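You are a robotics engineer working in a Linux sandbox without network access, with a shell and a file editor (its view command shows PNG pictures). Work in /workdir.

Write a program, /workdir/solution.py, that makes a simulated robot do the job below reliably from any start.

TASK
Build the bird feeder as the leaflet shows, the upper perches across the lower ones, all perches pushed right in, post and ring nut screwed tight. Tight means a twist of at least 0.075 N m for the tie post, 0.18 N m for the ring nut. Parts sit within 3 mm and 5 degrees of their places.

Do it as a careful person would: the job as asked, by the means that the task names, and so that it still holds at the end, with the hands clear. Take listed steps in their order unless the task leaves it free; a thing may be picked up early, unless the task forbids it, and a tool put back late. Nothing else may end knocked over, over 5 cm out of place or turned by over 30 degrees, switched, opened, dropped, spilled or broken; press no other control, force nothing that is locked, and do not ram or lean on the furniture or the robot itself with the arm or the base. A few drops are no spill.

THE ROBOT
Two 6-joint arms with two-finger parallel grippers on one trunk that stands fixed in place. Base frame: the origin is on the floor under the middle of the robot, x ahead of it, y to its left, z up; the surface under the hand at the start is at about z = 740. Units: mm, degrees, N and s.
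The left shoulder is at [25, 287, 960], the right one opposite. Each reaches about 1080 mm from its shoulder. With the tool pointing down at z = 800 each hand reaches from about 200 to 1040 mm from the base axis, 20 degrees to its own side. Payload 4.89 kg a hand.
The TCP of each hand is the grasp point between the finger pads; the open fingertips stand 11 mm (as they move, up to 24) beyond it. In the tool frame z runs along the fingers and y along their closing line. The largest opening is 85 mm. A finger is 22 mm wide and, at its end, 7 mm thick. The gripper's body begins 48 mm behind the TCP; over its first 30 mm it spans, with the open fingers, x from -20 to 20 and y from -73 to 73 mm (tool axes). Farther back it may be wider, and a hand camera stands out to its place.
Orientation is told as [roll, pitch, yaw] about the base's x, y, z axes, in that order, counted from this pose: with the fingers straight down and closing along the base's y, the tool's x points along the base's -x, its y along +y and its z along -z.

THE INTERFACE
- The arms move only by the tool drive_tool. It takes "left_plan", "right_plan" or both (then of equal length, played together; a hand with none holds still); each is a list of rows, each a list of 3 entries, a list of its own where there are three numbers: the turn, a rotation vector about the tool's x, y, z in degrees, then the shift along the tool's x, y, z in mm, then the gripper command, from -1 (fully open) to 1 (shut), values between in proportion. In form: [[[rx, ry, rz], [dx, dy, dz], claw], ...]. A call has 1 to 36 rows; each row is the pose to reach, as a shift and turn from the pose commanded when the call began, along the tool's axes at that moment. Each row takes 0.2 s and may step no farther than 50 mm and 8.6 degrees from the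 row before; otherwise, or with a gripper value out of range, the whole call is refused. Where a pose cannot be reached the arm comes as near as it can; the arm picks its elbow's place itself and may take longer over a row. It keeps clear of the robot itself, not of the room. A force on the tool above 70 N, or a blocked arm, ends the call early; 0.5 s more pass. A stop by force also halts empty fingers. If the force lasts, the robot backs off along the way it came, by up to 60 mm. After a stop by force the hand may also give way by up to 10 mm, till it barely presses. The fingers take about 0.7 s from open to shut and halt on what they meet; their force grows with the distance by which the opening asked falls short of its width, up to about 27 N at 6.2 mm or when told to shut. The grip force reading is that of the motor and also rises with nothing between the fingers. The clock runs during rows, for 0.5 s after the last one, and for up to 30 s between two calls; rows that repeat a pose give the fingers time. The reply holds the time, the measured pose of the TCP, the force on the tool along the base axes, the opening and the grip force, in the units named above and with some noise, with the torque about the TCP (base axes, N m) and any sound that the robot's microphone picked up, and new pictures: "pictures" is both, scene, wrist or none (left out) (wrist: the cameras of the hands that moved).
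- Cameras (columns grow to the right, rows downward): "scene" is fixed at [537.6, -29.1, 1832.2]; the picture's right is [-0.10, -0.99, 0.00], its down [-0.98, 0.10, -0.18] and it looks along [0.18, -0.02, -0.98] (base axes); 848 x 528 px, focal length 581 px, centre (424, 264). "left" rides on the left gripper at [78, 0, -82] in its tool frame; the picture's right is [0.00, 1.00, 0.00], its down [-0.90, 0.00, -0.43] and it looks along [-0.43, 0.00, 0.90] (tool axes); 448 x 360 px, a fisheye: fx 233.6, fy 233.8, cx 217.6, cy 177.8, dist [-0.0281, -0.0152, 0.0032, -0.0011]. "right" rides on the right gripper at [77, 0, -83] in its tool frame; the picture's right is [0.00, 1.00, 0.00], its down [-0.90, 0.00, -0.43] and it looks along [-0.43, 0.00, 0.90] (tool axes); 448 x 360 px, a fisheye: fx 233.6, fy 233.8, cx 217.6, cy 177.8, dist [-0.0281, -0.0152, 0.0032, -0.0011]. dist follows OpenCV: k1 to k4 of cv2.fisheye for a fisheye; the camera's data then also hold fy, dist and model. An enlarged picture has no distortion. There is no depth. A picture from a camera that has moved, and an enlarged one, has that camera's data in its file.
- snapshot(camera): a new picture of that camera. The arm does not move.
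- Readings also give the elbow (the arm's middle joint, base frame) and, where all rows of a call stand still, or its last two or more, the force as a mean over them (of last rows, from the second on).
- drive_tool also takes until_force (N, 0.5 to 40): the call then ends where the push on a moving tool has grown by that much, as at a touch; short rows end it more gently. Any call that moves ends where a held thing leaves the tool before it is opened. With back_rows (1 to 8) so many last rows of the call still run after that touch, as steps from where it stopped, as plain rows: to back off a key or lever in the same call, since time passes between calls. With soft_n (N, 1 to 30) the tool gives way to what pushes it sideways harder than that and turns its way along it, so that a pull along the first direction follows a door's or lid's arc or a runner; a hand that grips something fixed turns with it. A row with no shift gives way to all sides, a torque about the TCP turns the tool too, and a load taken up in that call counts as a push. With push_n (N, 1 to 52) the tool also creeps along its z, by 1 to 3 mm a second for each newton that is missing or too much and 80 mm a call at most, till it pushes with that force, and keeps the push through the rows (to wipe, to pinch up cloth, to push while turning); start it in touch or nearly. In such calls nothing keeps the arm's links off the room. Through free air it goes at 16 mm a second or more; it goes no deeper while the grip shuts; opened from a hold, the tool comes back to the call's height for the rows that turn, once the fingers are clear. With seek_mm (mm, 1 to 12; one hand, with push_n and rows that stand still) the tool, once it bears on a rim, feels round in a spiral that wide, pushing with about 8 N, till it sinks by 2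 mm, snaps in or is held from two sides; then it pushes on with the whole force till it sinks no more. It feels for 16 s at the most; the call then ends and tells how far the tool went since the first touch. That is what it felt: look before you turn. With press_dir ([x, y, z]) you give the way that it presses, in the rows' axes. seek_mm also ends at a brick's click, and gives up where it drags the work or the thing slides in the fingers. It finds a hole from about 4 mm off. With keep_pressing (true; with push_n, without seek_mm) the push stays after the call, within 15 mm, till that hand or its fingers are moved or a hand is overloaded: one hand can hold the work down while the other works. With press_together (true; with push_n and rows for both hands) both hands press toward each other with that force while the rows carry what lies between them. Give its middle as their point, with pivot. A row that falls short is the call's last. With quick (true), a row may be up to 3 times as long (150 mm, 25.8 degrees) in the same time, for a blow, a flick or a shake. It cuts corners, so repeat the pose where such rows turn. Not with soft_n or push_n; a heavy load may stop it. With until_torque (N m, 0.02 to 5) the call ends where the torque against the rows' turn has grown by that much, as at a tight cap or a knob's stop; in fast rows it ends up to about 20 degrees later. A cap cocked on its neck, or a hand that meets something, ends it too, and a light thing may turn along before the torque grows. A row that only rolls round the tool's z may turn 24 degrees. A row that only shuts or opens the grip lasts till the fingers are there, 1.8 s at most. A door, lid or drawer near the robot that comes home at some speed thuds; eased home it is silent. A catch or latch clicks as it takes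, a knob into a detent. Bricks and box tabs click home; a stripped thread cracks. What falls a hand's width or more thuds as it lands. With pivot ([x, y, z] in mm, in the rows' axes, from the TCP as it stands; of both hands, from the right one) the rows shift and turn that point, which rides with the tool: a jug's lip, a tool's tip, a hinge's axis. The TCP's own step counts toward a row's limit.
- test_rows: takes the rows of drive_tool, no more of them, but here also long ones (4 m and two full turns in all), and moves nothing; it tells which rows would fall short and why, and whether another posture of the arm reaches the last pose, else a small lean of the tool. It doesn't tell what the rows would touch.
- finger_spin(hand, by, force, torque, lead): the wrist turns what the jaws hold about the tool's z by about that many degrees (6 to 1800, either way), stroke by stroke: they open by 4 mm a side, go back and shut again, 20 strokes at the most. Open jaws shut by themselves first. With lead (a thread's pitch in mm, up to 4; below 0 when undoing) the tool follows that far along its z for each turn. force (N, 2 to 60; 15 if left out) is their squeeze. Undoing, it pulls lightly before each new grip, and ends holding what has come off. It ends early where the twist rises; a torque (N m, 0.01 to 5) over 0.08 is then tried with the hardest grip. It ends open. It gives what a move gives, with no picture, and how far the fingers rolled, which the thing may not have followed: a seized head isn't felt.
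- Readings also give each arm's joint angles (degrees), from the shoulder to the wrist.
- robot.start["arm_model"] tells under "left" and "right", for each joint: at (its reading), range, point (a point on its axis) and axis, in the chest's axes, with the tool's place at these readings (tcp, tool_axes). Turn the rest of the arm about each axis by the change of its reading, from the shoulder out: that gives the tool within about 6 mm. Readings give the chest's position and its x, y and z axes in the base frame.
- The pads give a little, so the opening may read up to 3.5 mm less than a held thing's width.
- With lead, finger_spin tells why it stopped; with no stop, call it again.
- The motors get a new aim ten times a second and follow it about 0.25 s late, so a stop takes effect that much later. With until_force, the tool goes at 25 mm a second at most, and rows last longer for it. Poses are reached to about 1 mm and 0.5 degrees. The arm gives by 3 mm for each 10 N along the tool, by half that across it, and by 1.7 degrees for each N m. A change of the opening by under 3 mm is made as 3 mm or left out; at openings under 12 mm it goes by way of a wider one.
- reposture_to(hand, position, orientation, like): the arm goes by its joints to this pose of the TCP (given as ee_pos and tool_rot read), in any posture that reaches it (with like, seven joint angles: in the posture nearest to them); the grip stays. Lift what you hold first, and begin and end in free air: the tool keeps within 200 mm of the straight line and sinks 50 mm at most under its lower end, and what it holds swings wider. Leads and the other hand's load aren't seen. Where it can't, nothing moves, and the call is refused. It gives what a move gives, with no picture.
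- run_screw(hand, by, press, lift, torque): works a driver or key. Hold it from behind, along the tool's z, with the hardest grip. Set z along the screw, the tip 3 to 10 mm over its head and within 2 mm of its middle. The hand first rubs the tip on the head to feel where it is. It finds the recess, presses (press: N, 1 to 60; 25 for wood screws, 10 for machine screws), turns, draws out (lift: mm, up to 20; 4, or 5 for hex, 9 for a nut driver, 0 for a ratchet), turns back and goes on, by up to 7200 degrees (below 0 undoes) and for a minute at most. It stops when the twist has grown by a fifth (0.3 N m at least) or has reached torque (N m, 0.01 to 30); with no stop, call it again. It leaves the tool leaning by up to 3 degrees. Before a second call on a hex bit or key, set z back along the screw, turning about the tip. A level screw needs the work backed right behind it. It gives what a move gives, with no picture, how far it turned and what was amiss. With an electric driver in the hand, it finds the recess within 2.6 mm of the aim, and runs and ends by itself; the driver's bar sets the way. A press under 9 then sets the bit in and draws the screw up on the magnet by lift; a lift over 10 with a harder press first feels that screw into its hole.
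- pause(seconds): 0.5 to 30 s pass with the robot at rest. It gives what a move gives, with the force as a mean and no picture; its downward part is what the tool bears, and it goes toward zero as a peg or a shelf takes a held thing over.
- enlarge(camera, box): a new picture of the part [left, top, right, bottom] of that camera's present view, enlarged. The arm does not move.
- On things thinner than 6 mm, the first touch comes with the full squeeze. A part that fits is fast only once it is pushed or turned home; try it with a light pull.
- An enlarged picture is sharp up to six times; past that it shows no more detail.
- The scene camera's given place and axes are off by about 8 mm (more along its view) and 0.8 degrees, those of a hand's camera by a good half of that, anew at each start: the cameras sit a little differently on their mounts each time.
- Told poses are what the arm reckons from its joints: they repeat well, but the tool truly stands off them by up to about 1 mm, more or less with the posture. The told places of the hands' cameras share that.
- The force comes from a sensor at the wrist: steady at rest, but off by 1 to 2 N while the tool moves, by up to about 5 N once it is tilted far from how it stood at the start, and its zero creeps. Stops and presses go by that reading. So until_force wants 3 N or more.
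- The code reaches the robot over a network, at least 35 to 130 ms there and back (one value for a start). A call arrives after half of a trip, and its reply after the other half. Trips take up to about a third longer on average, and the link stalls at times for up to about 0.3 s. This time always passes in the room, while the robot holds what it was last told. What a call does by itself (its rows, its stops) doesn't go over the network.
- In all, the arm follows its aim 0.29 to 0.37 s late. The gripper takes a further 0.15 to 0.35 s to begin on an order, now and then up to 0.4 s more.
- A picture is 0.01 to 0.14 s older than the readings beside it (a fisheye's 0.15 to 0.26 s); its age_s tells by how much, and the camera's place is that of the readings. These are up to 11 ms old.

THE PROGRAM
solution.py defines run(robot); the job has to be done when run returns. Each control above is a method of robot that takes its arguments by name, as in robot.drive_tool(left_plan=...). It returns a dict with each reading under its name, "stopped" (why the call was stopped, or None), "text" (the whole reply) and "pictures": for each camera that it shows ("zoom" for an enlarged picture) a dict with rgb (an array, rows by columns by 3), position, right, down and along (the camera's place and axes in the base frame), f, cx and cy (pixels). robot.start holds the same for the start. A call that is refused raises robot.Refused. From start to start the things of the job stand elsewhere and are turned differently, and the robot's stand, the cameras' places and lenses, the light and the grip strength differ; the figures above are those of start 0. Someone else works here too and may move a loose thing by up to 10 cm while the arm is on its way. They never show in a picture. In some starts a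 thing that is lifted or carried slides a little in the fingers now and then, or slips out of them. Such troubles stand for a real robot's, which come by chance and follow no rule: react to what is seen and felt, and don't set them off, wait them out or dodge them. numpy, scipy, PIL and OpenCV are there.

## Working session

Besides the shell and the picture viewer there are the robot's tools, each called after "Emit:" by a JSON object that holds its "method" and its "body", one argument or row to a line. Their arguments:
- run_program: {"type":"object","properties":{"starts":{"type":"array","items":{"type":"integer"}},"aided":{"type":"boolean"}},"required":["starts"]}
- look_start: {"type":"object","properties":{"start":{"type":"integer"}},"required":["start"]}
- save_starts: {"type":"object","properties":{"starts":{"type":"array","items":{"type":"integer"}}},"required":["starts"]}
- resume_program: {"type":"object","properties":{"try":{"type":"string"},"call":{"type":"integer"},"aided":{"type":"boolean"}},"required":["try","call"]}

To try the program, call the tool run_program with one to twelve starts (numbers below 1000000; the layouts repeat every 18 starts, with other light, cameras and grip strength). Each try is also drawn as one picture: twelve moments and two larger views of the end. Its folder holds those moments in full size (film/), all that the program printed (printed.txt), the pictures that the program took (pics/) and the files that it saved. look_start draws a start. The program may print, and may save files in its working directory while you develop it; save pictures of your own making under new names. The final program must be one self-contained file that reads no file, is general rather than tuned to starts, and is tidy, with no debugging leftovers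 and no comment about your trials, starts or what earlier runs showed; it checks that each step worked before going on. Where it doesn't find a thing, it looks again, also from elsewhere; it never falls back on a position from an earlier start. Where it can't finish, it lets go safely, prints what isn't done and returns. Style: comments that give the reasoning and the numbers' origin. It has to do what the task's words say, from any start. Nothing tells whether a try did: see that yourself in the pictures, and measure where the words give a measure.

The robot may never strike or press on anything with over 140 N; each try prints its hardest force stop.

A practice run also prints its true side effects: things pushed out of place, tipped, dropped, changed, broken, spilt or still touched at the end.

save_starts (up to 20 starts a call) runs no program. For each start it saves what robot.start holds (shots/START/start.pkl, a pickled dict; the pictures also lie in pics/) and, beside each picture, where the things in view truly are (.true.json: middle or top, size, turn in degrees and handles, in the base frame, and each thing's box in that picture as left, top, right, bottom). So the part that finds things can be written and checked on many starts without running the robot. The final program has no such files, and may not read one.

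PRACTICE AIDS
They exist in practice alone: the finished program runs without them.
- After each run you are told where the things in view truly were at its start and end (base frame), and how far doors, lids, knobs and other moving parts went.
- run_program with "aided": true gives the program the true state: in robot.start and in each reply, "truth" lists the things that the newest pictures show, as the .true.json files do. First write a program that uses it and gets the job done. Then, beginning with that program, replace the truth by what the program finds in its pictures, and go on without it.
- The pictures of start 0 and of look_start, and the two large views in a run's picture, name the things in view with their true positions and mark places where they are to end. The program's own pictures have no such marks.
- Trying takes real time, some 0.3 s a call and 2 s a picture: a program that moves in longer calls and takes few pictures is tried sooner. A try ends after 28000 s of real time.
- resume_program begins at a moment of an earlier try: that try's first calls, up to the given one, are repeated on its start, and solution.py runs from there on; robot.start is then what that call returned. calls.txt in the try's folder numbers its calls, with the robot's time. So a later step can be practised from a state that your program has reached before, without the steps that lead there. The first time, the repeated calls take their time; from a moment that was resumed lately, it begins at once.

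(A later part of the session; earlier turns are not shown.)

```bash
cd /workdir; W=200 ./lg 037_start124 18 19 | awk '/#569/,/#583/' | cut -c1-190;  W=200 ./lg 037_start124 18 19 | awk '/#654/,/#675/' | grep -v "fit perch" | cut -c1-190; grep "PERCH OUT" runs/037_start124/log.txt | awk '{print $1}' | uniq | tr '\n' ' '; grep "^===" runs/037_start124/log.txt | cut -c1-50
```

```text
 #569 PERCH OUT [0. 51. -16.]
 #569 1430s r 18 p[350.9 -399.6 979.2] r[0. 0. 0.] F[-0.2 1. -0.2] g35.3
 #570 PERCH OUT [0. 51. -16.]
 #570 1435s l 21 p[689.5 8.9 1070. ] r[0. 0. 15.] F[0.9 0.5 -1.2] g67.2
 #571 PERCH OUT [0. 51. -16.]
 #571 1437s l 1 p[689.5 9. 1070.1] r[0. 0. 15.] F[0.8 0.3 -1. ] g35.3
 #572 PERCH OUT [0. 51. -16.]
 #572 fit dish 0.54 n199 at [688.1 9.6 753.8] moved [-1.3 -0.6 -1. -0. -0.1 0.1] vs truth [-0.9 -0.4 -0.2]
 plan L 0.1 z[0. 0. -1.] x[-1. -0.3 -0. ]
 #573 PERCH OUT [0. 51. -16.]
 #573 1438s l 2 p[686.8 8.9 1071.4] r[0. -0. 15.] F[1. 0. -1.4] g35.3
 #574 PERCH OUT [0. 51. -16.]
 #574 1442s l 16 {'until_force': 5} p[687.7 8.4 1006.3] r[0. -0. 15.] F[1.1 -0.1 -0.5] g35.3
 #575 PERCH OUT [0. 51. -15.]
 #575 1443s l 1 p[687.7 8.9 1006.3] r[0. -0. 15.] F[0.7 2.5 -0.6] g23.5
 #576 PERCH OUT [18. -48. -15.]
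 #576 1450s l 30 p[687.7 7.9 1010.9] r[-0. -0. -153.] F[0.7 0.4 -9.5] g23.2
 #577 PERCH OUT [7. -51. -15.]
 #577 1451s l 3 p[688.4 8. 1010.7] r[-0. -0. -165.] F[1.1 0.3 -10.1] g23.2
 #578 1453s l 5 {'until_force': 4} p[687.5 7.6 1007.4] r[-0. -0. -165.] F[-1.1 1.8 -2.2] g23.2 STOP: the force on the tool changed by as much as was asked
 #579 1454s l 1 p[688.6 7.2 1007.5] r[-0. -0. -165.] F[0.7 0.2 -0.8] g34.4
 #580 1456s l 9 p[688.4 7.2 1072.4] r[-0. -0. -165.] F[1.1 0.3 -1.4] g34.4
 #581 fit dish 0.15 n206 at [690.7 12.5 754. ] moved [3.9 4.8 -0. 0. -0. 2.9] vs truth [4.7 4.5 -0. ]
!!! last look at the perches: the feeder is not where it was
 #582 1458s r pause {'seconds': 0.5} p[351. -399.6 979.2] r[0. 0. 0.] F[0.1 0.7 -0.1] g35.3
 #583 1459s r pause {'seconds': 0.5} p[351. -399.6 979.2] r[0. 0. 0.] F[0. 0.6 -0.2] g35.3
 #654 fit feeder 0.11 n589 at [683.6 8.5 879.4] moved [-3.4 0.9 -0. 0. 0. 2. ] vs truth [-4.4 1.5 1.4]
 #654 fit feeder 0.09 n781 at [689.7 5.1 878.3] moved [3.3 -2.6 -1.1 -0. -0.2 2.8] vs truth [1.7 -1.9 0.3]
 recognised feeder 0.30 at [686.2 7.2 881. ] up [-0. -0. 1.]
 recognised feeder 0.30 at [686.1 7.3 881.1] up [-0. -0. 1.]
 recognised feeder 0.31 at [688.2 7.7 881. ] up [0. 0. 1.]
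 recognised feeder 0.31 at [688.2 7.8 881. ] up [0. 0. 1.]
 recognised feeder 0.31 at [688.1 7.5 881.5] up [-0. -0. 1.]
 recognised feeder 0.31 at [688.1 7.7 881.2] up [-0. -0. 1.]
 recognised feeder 0.32 at [688.3 8. 880.6] up [-0. -0. 1.]
 plan L 6.2 z[0.1 -0.9 -0.5] x[-0.1 0.5 -0.9]
 plan L 6.2 z[0.1 -0.9 -0.5] x[-0.1 0.5 -0.9]
 #655 1565s r 17 p[350.8 -401.3 978.7] r[0. -0. 0.] F[0.5 0.8 0.4] g85.1
 #656 1569s l 18 p[676.8 92. 915.5] r[-0. -60. -81.] F[3.4 1.8 -1.1] g84.8
 #657 1570s l 1 p[676.8 92.1 915.5] r[-0. -60. -81.] F[3.5 1.6 -1. ] g66.9
 #658 fit dish 0.44 n531 at [685.7 7.2 753.1] moved [-3. -1.8 -0.9 0. 0. -0.3] vs truth [-0.3 -0.8 -0.9]
 plan L 6.3 z[0.1 -0.9 -0.5] x[-0.1 0.5 -0.9]
 #659 1572s l 2 p[674.5 89.3 914.8] r[-0. -60. -81.] F[4.1 1.9 -0.8] g66.9
 #660 1576s l 15 {'until_force': 5} p[682.2 33.7 883. ] r[0. -60. -82.] F[4.1 1.7 -1. ] g66.9
 #661 PERCH OUT [7. -51. -16.]
 #661 1577s l 1 p[682.2 34.1 883.1] r[0. -60. -82.] F[3.3 1.5 -1.2] g56.0
 plan R 2.0 z[-0.1 0.7 -0.7] x[-0.1 0.7 0.7]
 #662 PERCH OUT [7. -51. -16.]
 #662 1582s r 18 p[701.7 -105. 911.2] r[-0. 48. -82.] F[-1.5 -0.2 0.7] g85.1
 #663 PERCH OUT [7. -51. -16.]
 #663 1584s r 1 p[701.7 -105.2 911.3] r[-0. 48. -82.] F[-1.5 0.1 0.5] g22.7
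 #664 PERCH OUT [7. -51. -16.]
 #664 fit dish 0.42 n514 at [685.4 8.2 753.2] moved [-0.3 1. 0.1 -0. -0.1 -0. ] vs truth [0.4 1.2 -0.8]
 plan R 2.0 z[-0.1 0.7 -0.7] x[-0.1 0.7 0.7]
 #665 PERCH OUT [7. -51. -16.]
 #665 1585s r 2 p[701. -103.8 911.3] r[0. 48. -82.] F[-1.5 0.2 0.1] g22.7
 #666 PERCH OUT [7. -51. -16.]
 #666 1589s r 15 {'until_force': 5} p[694.6 -57. 868.6] r[0. 48. -82.] F[-1.4 0.2 1. ] g22.7
 #667 PERCH OUT [8. -51. -16.]
 #667 1590s r 1 p[694.7 -57. 868.7] r[-0. 48. -82.] F[-0.9 -0.4 0.8] g12.0
 #668 1595s r 19 {'until_force': 22} p[693.1 -39.7 868.5] r[0. 47. -82.] F[-1.4 -0.8 0.8] g11.5 STOP: the force on the tool changed by as much as was asked
 #669 1596s r 1 p[692.7 -40.7 868.6] r[-0. 48. -82.] F[-2.1 0.2 0.5] g23.2
 #670 1598s r 9 p[699.1 -88.2 911.7] r[-0. 48. -82.] F[-1.9 0.1 -0.1] g23.2
 #671 1600s l 1 p[682.5 40.6 883.4] r[0. -59. -82.] F[4. 1.2 -1.1] g67.2
 #672 1602s l 9 p[674.5 95.5 916.4] r[0. -59. -82.] F[3.7 1. -1.6] g67.2
 #673 fit dish 0.43 n299 at [685.4 15.1 753.6] moved [0. 6.9 0.4 0.1 -0. -0.4] vs truth [0.4 1.1 -0.4]
 check perch [(0.5, array([-0.8, 0.4, 0.1, 0.1, 0. , -0.3])), (0.51, array([-0.8, 0.5, 0.2, 0. , 0. , -0.4])), (0.54, array([-0.8, 0.7, 1.9, -0.2, -0. , -0.5]))]
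 #675 1607s r 18 p[350.8 -400.5 979.3] r[0. 0. 0.] F[-0.1 0.4 0.1] g23.2
#409 #410 #411 #412 #413 #414 #415 #416 #417 #418 #419 #420 #421 #422 #423 #424 #425 #426 #427 #428 #429 #430 #431 #432 #433 #434 #435 #436 #437 #438 #439 #440 #441 #442 #443 #444 #445 #446 #447 #448 #449 #450 #451 #452 #453 #454 #455 #456 #457 #458 #459 #460 #461 #462 #463 #464 #465 #466 #467 #468 #469 #470 #471 #472 #473 #474 #475 #476 #477 #478 #479 #480 #481 #482 #483 #484 #485 #486 #487 #488 #489 #490 #491 #492 #493 #494 #495 #496 #497 #498 #499 #500 #501 #502 #503 #504 #505 #506 #507 #508 #509 #510 #511 #512 #513 #514 #515 #516 #517 #518 #519 #520 #521 #522 #523 #524 #525 #526 #527 #528 #529 #530 #531 #532 #533 #534 #535 #536 #537 #538 #539 #540 #541 #542 #543 #544 #545 #546 #547 #548 #549 #550 #551 #552 #553 #554 #555 #556 #557 #558 #559 #560 #561 #562 #563 #564 #565 #566 #567 #568 #569 #570 #571 #572 #573 #574 #575 #576 #577 #661 #662 #663 #664 #665 #666 #667 === 0 first look call 0 sim 0s real 0s
=== 1 dish call 88 sim 77s real 137s
=== 2 post call 101 sim 128s real 188s
=== 3 collar 1 call 136 sim 298s real 472s
=== 4 port 1 call 161 sim 360s real 542s
=== 5 port 2 call 178 sim 398s real 586s
=== 6 perch 1 call 209 sim 470s real 664s
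=== 7 perch 2 call 233 sim 520s real 756s
=== 8 tube 1 call 272 sim 612s real 899s
=== 9 collar 2 call 295 sim 658s real 955s
=== 10 port 3 call 316 sim 699s real 1008s
=== 11 port 4 call 346 sim 768s real 1096s
=== 12 perch 3 call 388 sim 877s real 1251s
=== 13 perch 4 call 412 sim 924s real 1389s
=== 14 tube 2 call 452 sim 1016s real 1583s
=== 15 roof call 474 sim 1058s real 1636s
=== 16 washer call 497 sim 1100s real 1696s
=== 17 ring nut call 515 sim 1135s real 1749s
=== 18 last look at the perches call 554 sim 1397s
=== 19 end call 689 sim 1630s real 3414s
```

```bash
cd /workdir; sed -n 1,275p src/c_vision.py
```

```text
# -------------------------------------------------------------------- vision
# A part is located by laying the lines of its shape onto the edges in a picture.

TABLE, TRAY, RACK_TOP = 740, 749, 756  # heights of what the parts lie on
SINK = 950  # a little above the rim of the sink beside the table
LIKELY, SURE = .3, .47  # fits of the right part score from 0.4 to 0.8, those on mere clutter up to about 0.3


def sample(image, xy):
    return cv2.remap(image, np.ascontiguousarray(xy, np.float32), None, cv2.INTER_LINEAR)


class Picture:
    """A picture without distortion, with its camera's pose (x right, y down, z along the view). Pure black is unseen."""

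    def __init__(self, rgb, camera, f, centre):
        self.rgb, self.camera, self.f, self.centre = rgb, camera, f, np.asarray(centre, float)
        self.eye = camera[:3, 3]
        self.size = np.array(rgb.shape[1::-1])
        self.cells = {}

    @staticmethod
    def told(data):
        axes = Rotation.from_matrix(np.c_[data["right"], data["down"], data["along"]]).as_matrix()
        return Picture(np.maximum(data["rgb"], 1), pose(axes, data["position"]), data["f"], [data["cx"] - .5, data["cy"] - .5])

    @staticmethod
    def stitched(tiles):
        """Pictures from one place, as one that looks straight down on the table at 2.2 pixels per mm, about their own."""
        def rays(picture):
            return np.c_[picture.f * np.eye(3, 2), np.r_[picture.centre, 1]] @ picture.camera[:3, :3].T

        eye = tiles[0].eye
        whole = Picture(np.zeros((1400, 2400, 3)), pose(np.c_[-Y, -X, -Z], eye), 2.2 * (eye[2] - TABLE), [1200, 1200])
        total = np.zeros((1400, 2400, 4), np.float32)
        for tile in tiles:
            # The tiles fade into each other, or their seams would pass for edges.
            weight = np.outer(*(np.bartlett(n) ** 4 for n in tile.size[::-1]))[..., None]
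            layers = (np.dstack([tile.rgb, np.ones(weight.shape)]) * weight).astype(np.float32)
            total += cv2.warpPerspective(layers, rays(whole) @ np.linalg.inv(rays(tile)), tuple(whole.size))
        whole.rgb = (total[..., :3] / (total[..., 3:] + 1e-30)).round().astype(np.uint8)
        return whole

    def less(self, shape, T):
        """The picture with what a shape hides marked as unseen."""
        return Picture(self.rgb * ~self.silhouette(shape, T, 1)[..., None], self.camera, self.f, self.centre)

    @cached_property
    def seen(self):
        return cv2.erode(self.rgb[..., 1], np.ones((7, 7))) > 0

    def seen_from(self, camera):
        return Picture(self.rgb, camera, self.f, self.centre)

    def project(self, points):
        p = apply(inv(self.camera), points)
        return p[..., :2] / np.maximum(p[..., 2:], 1) * self.f + self.centre

    def scale(self, point):
        """Pixels per mm at a point."""
        return self.f / max(apply(inv(self.camera), point)[2], 1)

    def at_height(self, xy, z):
        ray = np.r_[(np.asarray(xy) - self.centre) / self.f, 1] @ self.camera[:3, :3].T
        return self.eye + ray * (z - self.eye[2]) / ray[2]

    def around(self, point, radius):
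        """The cut-out that shows what is within radius of a point."""
        middle, half = np.clip(self.project(point), 0, self.size), radius * self.scale(point) + 8
        (left, top), (right, bottom) = np.clip([middle - half, middle + half], 0, self.size).astype(int)
        return Picture(self.rgb[top:bottom, left:right], self.camera, self.f, self.centre - [left, top])

    def shrunk(self, times):
        times = max(1, round(times))
        rgb = cv2.resize(self.rgb, None, fx=1 / times, fy=1 / times, interpolation=cv2.INTER_AREA)
        return Picture(rgb, self.camera, self.f / times, (self.centre + .5) / times - .5)

    @cached_property
    def coarse(self):
        """The picture at about a pixel per mm of the table."""
        return self.shrunk(self.scale(self.at_height(self.size / 2, TRAY)))

    @cached_property
    def steepness(self):
        """For each pixel, the sine of the angle at which it looks down."""
        rays = np.dstack(np.meshgrid(*(np.arange(n) - c for n, c in zip(self.size, self.centre)), self.f))
        return -unit(rays) @ self.camera[2, :3]

    def silhouette(self, shape, T, margin=0):
        mask = np.zeros(self.rgb.shape[:2], np.uint8)
        width = round(2 * margin * self.scale(T[:3, 3]))
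        for corners in shape.solids:
            hull = cv2.convexHull(self.project(apply(T, corners)).round().astype(np.int32))
            cv2.fillConvexPoly(mask, hull, 1)
            if width:
                cv2.polylines(mask, [hull], True, 1, width)
        return mask > 0

    def without(self, known):
        """The picture with the edges of known things, given as (shape, pose), wiped out."""
        copy, free = self.seen_from(self.camera), np.ones(self.rgb.shape[:2], bool)
        for shape, T in known:
            if not shape.clear:
                free &= ~self.silhouette(shape, T, 1)
        gx, gy, grain = self.slopes
        copy.slopes = gx * free[..., None], gy * free[..., None], grain
        return copy

    @cached_property
    def slopes(self):
        """Colour gradients, and their usual size. The root makes the grain equal in light and shade."""
        tone = cv2.GaussianBlur(np.sqrt(self.rgb.astype(np.float32) + 10), (0, 0), .9)
        gx, gy = (cv2.Sobel(tone, cv2.CV_32F, *d, scale=1 / 8) * self.seen[..., None] for d in ((1, 0), (0, 1)))
        return gx, gy, float(np.median(np.sqrt((gx ** 2 + gy ** 2).sum(2))[self.seen | ~self.seen.any()])) + .005

    @cached_property
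    def colours(self):
        """Masks by colour. Hues are log ratios to green, set so that the table's wood reads alike in any light."""
        tone = np.log(cv2.blur(self.rgb, (3, 3)).astype(np.float32) + 4)
        light = tone[..., 1]
        red, blue = tone[..., 0] - light, tone[..., 2] - light
        wood = (red > 0) & (blue > -.75) & (blue < -.12)
        if wood.mean() > .1:
            # Under a warm light the walls and the floor pass as well; the wood is the yellower half.
            wood &= blue < blue[wood].mean()
            red, blue = red - np.median(red[wood]) + .17, blue - np.median(blue[wood]) - .37
        around = cv2.resize(cv2.medianBlur(cv2.resize(self.rgb[..., 1], (128, 128)), 15), tuple(self.size))
        green, yellow = (red < -.15) & (blue < -.1), (red > -.05) & (blue < -.8)
        masks = {"green": green, "yellow": yellow, "wood": (red > 0) & (blue < -.19) & ~yellow,
                 "black": (light < np.log(around + 4.0) - .4) & ~green & ~yellow,
                 "white": (blue > -.19) & (light > np.median(light) - .2) & ~green, "any": ~green & ~yellow,
                 "grey": blue > -.09, "tan": (red > 0) & (blue < -.09) & ~yellow}
        return {name: mask & self.seen for name, mask in masks.items()}

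    def coloured(self, kind, T, known):
        """The shares that have a part's colour: of its silhouette, and of a rim round that, less what is known."""
        inner, outer = (self.silhouette(kind.shape, T, margin) for margin in (0, 8))
        for other, at in known:
            outer &= ~self.silhouette(other, at, 2)
        return [self.colours[kind.colour][area].sum() / (area.sum() + 1) for area in (inner, outer & ~inner)]

    def lines(self, shape, T, blockers=(), every=1):
        """The shape's line points that show: place, pixel, direction across the line, pixels per mm of shift."""
        points, directions = shape.outline(apply(inv(T), self.eye), every)
        points = apply(T, points)
        xy = self.project(points)
        normals = np.cross(directions @ T[:3, :3].T, unit(points - self.eye))
        keep = (xy > 3).all(1) & (xy < self.size - 4).all(1) & (norm(normals, axis=1) > .25)
        keep[keep] = self.seen[tuple(xy[keep].astype(int).T[::-1])]
        for other, at in blockers:
            keep[keep] = ~other.hides(apply(inv(at), points[keep]), apply(inv(at), self.eye))
        points, normals = points[keep], normals[keep]
        across = normals @ self.camera[:3, :2]
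        length = norm(across, axis=1, keepdims=True)
        lever = normals / length * self.f / ((points - self.eye) @ self.camera[:3, 2:3])
        return points, xy[keep], across / length, lever

    def edges_near(self, xy, across, reach):
        """Offset, strength (0 to 1) and rise in brightness (-1 to 1) of the best edge within reach pixels of each line point."""
        steps = np.arange(-reach - 1, reach + 2)
        track = xy[:, None] + steps[:, None] * across[:, None]
        along = (across[:, ::-1] * [1, -1])[:, None]
        gx, gy = (sum(sample(g, track + k * along) for k in (-2, 0, 2)) / 3 for g in self.slopes[:2])
        nx, ny = across.T[:, :, None, None]
        slope = gx * nx + gy * ny
        power = norm(slope, axis=2)
        clean = np.maximum(power - norm(gx * ny - gy * nx, axis=2) - self.slopes[2], 0)[:, 1:-1]
        before, here, after = power[:, :-2], power[:, 1:-1], power[:, 2:]
        peak = (here >= before) & (here > after)
        offset = steps[1:-1] + peak * .5 * (before - after) / np.minimum(before - 2 * here + after, -1e-6)
        strength = peak * clean / (clean + 3 * self.slopes[2])
        best = np.arange(len(xy)), np.argmax(strength * np.exp(-(offset / reach) ** 2), axis=1)
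        return offset[best], strength[best], strength[best] * unit(slope[:, 1:-1][best]).sum(1) / np.sqrt(3)

    def edge_cells(self, cell):
        """Edge strength in eight directions, pooled over cells; less its local mean, so clutter does not count."""
        if cell not in self.cells:
            gx, gy, grain = self.slopes
            xx, xy, yy = ((a * b).sum(2) for a, b in ((gx, gx), (gx, gy), (gy, gy)))
            maps = []
            for a in np.arange(8) * np.pi / 8:
                c, s = float(np.cos(a)), float(np.sin(a))
                power = np.maximum(c * c * xx + 2 * c * s * xy + s * s * yy, 0)
                clean = np.maximum(np.sqrt(power) - 1.5 * np.sqrt(np.maximum(xx + yy - power, 0)) - grain, 0)
                clean = cv2.dilate(cv2.blur(clean / (clean + 3 * grain), (3, 3)), np.ones((cell | 1, cell | 1)))
                pooled = cv2.blur(clean, (cell, cell))[cell // 2::cell, cell // 2::cell]
                maps.append(pooled - .7 * cv2.blur(pooled, (9, 9)))
            self.cells[cell] = np.array(maps)
        return self.cells[cell]

    def votes(self, shape, poses, cell, n, blockers=()):
        """For each pose, how well its lines meet edges when it is slid by up to n cells each way."""
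        padded = np.pad(self.edge_cells(cell), ((0, 0), (n, n), (n, n)))
        windows = np.lib.stride_tricks.sliding_window_view(padded, (2 * n + 1, 2 * n + 1), (1, 2))
        for T in poses:
            _, xy, across, _ = self.lines(shape, T, blockers, every=len(shape.points) // 450 + 1)
            direction = np.round(np.arctan2(across[:, 1], across[:, 0]) / np.pi * 8).astype(int) % 8
            u, v = np.minimum((xy + .5) // cell, np.array(windows.shape[2:0:-1]) - 1).astype(int).T
            yield windows[direction, v, u].sum(0) / (len(xy) + 10)

    def search(self, shape, poses, radius, spread, step, blockers=()):
        """Slides each pose over the picture in steps, by up to radius; (vote, pose) at its best place, best first.

        spread (3x3) weighs the shifts in space that would give the same shift in the picture.
        """
        middle = apply(poses[0], shape.middle)
        cell = max(2, round(step * self.scale(middle)))
        n = int(radius * self.scale(middle) / cell) + 1
        J = (self.project(middle + np.eye(3)) - self.project(middle)).T
        to_space = spread @ J.T @ np.linalg.inv(J @ spread @ J.T)
        found = []
        for T, votes in zip(poses, self.votes(shape, poses, cell, n, blockers)):
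            dv, du = np.unravel_index(votes.argmax(), votes.shape)
            found.append((float(votes.max()), shift(to_space @ (np.array([du, dv]) - n) * cell) @ T))
        return sorted(found, key=lambda f: -f[0])

    def likeness(self, shape, poses, height, within):
        """For each pixel, the best vote for one of the poses (with their middle at that height) lying there."""
        cell, n = 2 if shape.radius < 30 else 3, 22  # the perspective is taken to be the same over a tile of n cells each way
        rows, columns = self.edge_cells(cell).shape[1:]
        tiles = list(itertools.product(range(n, rows + n, 2 * n + 1), range(n, columns + n, 2 * n + 1)))
        spots = [self.at_height(np.array([u, v]) * cell, height) for v, u in tiles]
        trials = [(tile, shift(spot * [1, 1, 0]) @ T) for tile, spot in zip(tiles, spots) if within(spot, 70) for T in poses]
        best = np.zeros((rows + 2 * n + 1, columns + 2 * n + 1), np.float32)
        for ((v, u), _), votes in zip(trials, self.votes(shape, [T for _, T in trials], cell, n)):
            tile = best[v - n:v + n + 1, u - n:u + n + 1]
            np.maximum(tile, votes, out=tile)
        return cv2.resize(best, None, fx=cell, fy=cell)[:self.size[1], :self.size[0]]


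class Fit:
    """A shape's pose in a picture, refined from start by least squares on its edges.

    What is known beforehand: the pose is near expected, within sigma (three shifts, three turns) about frame.
    score is the share of the shape's lines that lie on a clear edge; holds tells if that bears the expectation out.
    """

    def __init__(self, picture, shape, start, expected, frame, sigma, blockers=(), reaches=(8, 6, 4, 3, 2, 2)):
        self.pose, self.score, self.merit, self.count, self.holds = start, 0.0, -1.0, 0, False
        # A blurred camera moves edges up to a pixel to their dark side, which would pass for nearness: a seventh unknown.
        prior = np.diag(1 / np.square(np.r_[sigma, .6]))
        for reach in reaches:
            points, xy, across, lever = picture.lines(shape, self.pose, blockers)
            if len(xy) < 20:
                return
            offset, strength, rise = picture.edges_near(xy, across, reach)
            off = np.r_[six(inv(frame) @ self.pose @ inv(expected) @ frame), 0]
            here = frame @ shift(off[:3])
            lever = lever @ frame[:3, :3]
            J = np.c_[lever, np.radians(np.cross(apply(inv(here), points), lever)), rise]
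            step = np.zeros(7)
            for _ in range(4):
                # Neighbouring points share their errors, so each counts for less than its half pixel of scatter.
                w = .4 * strength / (1 + ((offset - J @ step) / (.3 * reach)) ** 2) ** 2
                step = np.linalg.solve(J.T @ (J * w[:, None]) + prior, J.T @ (w * offset) - prior @ off)
            self.pose = about(here, motion(step[:6])) @ self.pose
        self.count = len(xy)
        self.score = float(np.sum(strength * np.exp(-(offset - J @ step) ** 2)) / (len(xy) + 10))
        self.merit = self.score - .004 * float(off @ prior @ off)
        # Near a known pose less evidence is needed, and least for a clear tube, whose inner edges are faint.
        self.holds = self.score > (.16 if shape.clear else .26)


def locate(picture, shape, expected, frame, sigma, blockers=(), tries=24, keep=4):
    """The best Fit near an expected pose. It starts from many poses, as parallel edges can trap a single start."""
    sigma = np.asarray(sigma, float)
    draws = np.random.default_rng(0).uniform(-1.6, 1.6, (tries, 6)) * sigma
    draws[0] = 0
    spread = frame[:3, :3] @ np.diag(sigma[:3] ** 2) @ frame[:3, :3].T
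    poses = [about(frame, motion(d)) @ expected for d in draws]
    found = picture.search(shape, poses, 3.5 * sigma[:3].max(), spread, min(shape.radius / 22, 2), blockers)
    starts = [expected] + [T for _, T in found[:keep]]
    return max((Fit(picture, shape, T, expected, frame, sigma, blockers) for T in starts), key=lambda fit: fit.merit)
```

```bash
cd /workdir; sed -n 275,409p src/c_vision.py
```

```text
def resting_poses(kind, up, floor):
    """The kind lying on a level floor with the given direction up, middle over the origin, in 6 degree steps of turn."""
    lying = turn(unit(np.cross(up, Z) if abs(up[2]) < 1 else X) * angle(up, Z)) @ shift(-kind.shape.middle)
    lying = shift(Z * (floor - apply(lying, kind.shape.corners)[:, 2].min())) @ lying
    repeats = sum(np.allclose(S[:3, :3] @ up, up) for S in kind.alike)
    return [turn(Z * a) @ lying for a in np.arange(0, 360 / repeats, 6 if repeats < ROUND else 360)]


def grounded(kind, T, eye):
    """One view tells little of a part's distance, so it is slid along the line of sight to a height where it can lie."""
    lowest, sight = apply(T, kind.shape.corners)[:, 2].min(), unit(apply(T, kind.shape.middle) - eye)
    floor = TRAY if kind is FOOT else np.clip(lowest, TABLE, RACK_TOP + 10)
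    return shift(sight * (floor - lowest) / min(sight[2], -.3)) @ T


def overlap(a, at_a, b, at_b):
    """Do two shapes claim the same space, or one stand within the other?"""
    apart = norm(apply(at_a, a.middle) - apply(at_b, b.middle))
    if apart > a.radius + b.radius:
        return False
    if a is b and apart < .9 * np.ptp(a.corners, axis=0).min():
        return True
    for shape, other, T in ((a, b, inv(at_b) @ at_a), (b, a, inv(at_a) @ at_b)):
        if np.mean(other.distance(apply(T, shape.points[::7])) < -.5) > .04:
            return True
    return False


def near_alike(kind, A, B, mm, degrees):
    """Are two poses of a part the same, within limits, if its symmetry is allowed for?"""
    if norm(apply(A, kind.shape.middle) - apply(B, kind.shape.middle)) > mm:
        return False
    if len(kind.alike) == ROUND:
        axis = six(kind.alike[1])[3:]
        return angle(A[:3, :3] @ axis, B[:3, :3] @ axis) < degrees
    return any(np.trace((inv(A) @ B @ S)[:3, :3]) > 1 + 2 * np.cos(np.radians(degrees)) for S in kind.alike)


def recognise(picture, kind, ups, spot, known):
    """The best Fit of a part that lies near a spot with one of the given directions up, or None.

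    known: (shape, pose) of what is accounted for. Their edges are no evidence for another part.
    """
    shape = kind.shape
    near = picture.around(spot, 2.1 * shape.radius + 10)
    if near.size.min() < 24:
        return None
    known = [(other, T) for other, T in known if norm(apply(T, other.middle) - spot) < other.radius + 2 * shape.radius + 150]
    near = near.shrunk(near.scale(spot) * shape.radius / 110).without(known)
    blockers = [(other, T) for other, T in known if other.radius > 40 and not other.clear]
    floor = (RACK_TOP if kind is PERCH else TRAY) - 3
    # A part that lies across a tray's rim leans, the more the smaller it is.
    lean, fits = min(22, 600 / shape.radius), []
    for leans in ([Z * 0], [rot(Z * a) @ X * lean for a in range(0, 360, 60)]):
        trials = []
        for up in ups:
            poses = [shift(spot * [1, 1, 0]) @ T for T in resting_poses(kind, up, floor)[::1 + len(leans) // 6]]
            poses = [about(shift(apply(T, shape.middle)), turn(way)) @ T for T in poses for way in leans]
            found, taken = near.search(shape, poses, shape.radius, np.diag([1, 1, 1e-4]), shape.radius / 25), []
            for vote, T in found[:10]:
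                if vote > .75 * found[0][0] and not any(near_alike(kind, T, other, 8, 14) for _, other in taken):
                    taken.append((vote, T))
            trials += taken[:3]
        trials.sort(key=lambda trial: -trial[0])
        for vote, T in trials[:10]:
            if vote < .6 * trials[0][0]:
                break
            for _ in range(2):
                fit = locate(near, shape, T, shift(apply(T, shape.middle)), [3, 3, 5, .4 * lean, .4 * lean, 3], blockers, 30, 2)
                T = fit.pose = grounded(kind, fit.pose, near.eye)
                if fit.score < .2:
                    break
            if fit.count and not any(overlap(shape, T, *other) for other in known):
                shown = fit.count / (len(near.lines(shape, T)[0]) + 1)
                filled, spilt = picture.coarse.coloured(kind, T, known)
                # A plain side of a part fits many things, so a view with few lines counts for less.
                plain = min(len(shape.outline(apply(inv(T), near.eye))[0]) / (.5 * len(shape.points)), 1) ** .6
                fit.merit = fit.score * min(shown / .6, 1) * plain - max(0, .25 - filled)
                # The dark green parts' inner edges hardly show, but their colour is theirs alone.
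                fit.merit += .3 * (filled - spilt - .4) * (kind.colour == "green")
                fits.append(fit)
        if not .25 < max((fit.merit for fit in fits), default=0) < SURE or shape.radius > 90:
            break
    return max(fits, key=lambda fit: fit.merit, default=None)


def find(pictures, kind, wanted, known, within, upset=False):
    """Fits of up to wanted parts of a kind that lie loose in any of the pictures, best first.

    within(point, margin) tells whether a part may lie at a point. upset: one may have fallen or been knocked over.
    """
    shape, fits, smaller = kind.shape, [], [picture.coarse for picture in pictures]
    width = int(min(shape.radius, 60) * smaller[0].scale(smaller[0].at_height(smaller[0].size / 2, TRAY))) | 1
    telling = kind.colour in ("green", "yellow")
    # Edges alone are weak evidence, so a part without a telling colour is first sought as it usually lies.
    for ups, least in [(kind.ups, LIKELY)] if telling else [(kind.ups[:1], LIKELY), (kind.ups[1:] * upset, SURE)]:
        if len(fits) >= wanted or not ups:
            break
        poses = [T for up in ups for T in resting_poses(kind, up, TRAY)]
        height, looks = apply(poses[0], shape.middle)[2], 0
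        lures = [coarse.colours[kind.colour].astype(np.float32) if telling else
                 coarse.without(known).likeness(shape, poses[::1 + len(poses) // 20], height, within) for coarse in smaller]
        # A flat view shows a part's flanks, which lures more than its top does, but it is the worse view.
        for lure, coarse in zip(lures, smaller):
            lure *= coarse.steepness
            for other, T in known:
                lure[coarse.silhouette(other, T, 3 * telling)] = 0
        for _ in range(400):
            heats = np.array([cv2.blur(lure, (width, width)) if telling else lure for lure in lures])
            k, row, column = np.unravel_index(heats.argmax(), heats.shape)
            sure = [(shape, fit.pose) for fit in fits if fit.merit > SURE]
            if len(sure) >= wanted or heats.max() < .04 or looks >= 12 + 4 * wanted:
                break
            spot = smaller[k].at_height([column, row], height)
            looks += within(spot, 20)
            fit = within(spot, 20) and recognise(pictures[k], kind, ups, spot, known + sure)
            if fit and fit.merit > least and within(apply(fit.pose, shape.middle), 10):
                rivals = [other for other in fits if overlap(shape, fit.pose, shape, other.pose)]
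                if all(other.merit < fit.merit for other in rivals):
                    fits = [other for other in fits if other not in rivals] + [fit]
                if fit.merit > SURE and fit in fits:
                    # What was found may be a neighbour of what drew the look, so the spot stays open.
                    for lure, coarse in zip(lures, smaller):
                        lure[coarse.silhouette(shape, fit.pose, 3)] = 0
                    continue
            cv2.circle(lures[k], (int(column), int(row)), int(.7 * width), 0, -1)
    return sorted(fits, key=lambda fit: -fit.merit)[:wanted]


def depth_in(mask):
    """For each cell of the table's grid, how many mm it lies inside a mask."""
    return 4 * cv2.distanceTransform(mask.astype(np.uint8), cv2.DIST_L2, 5)
```

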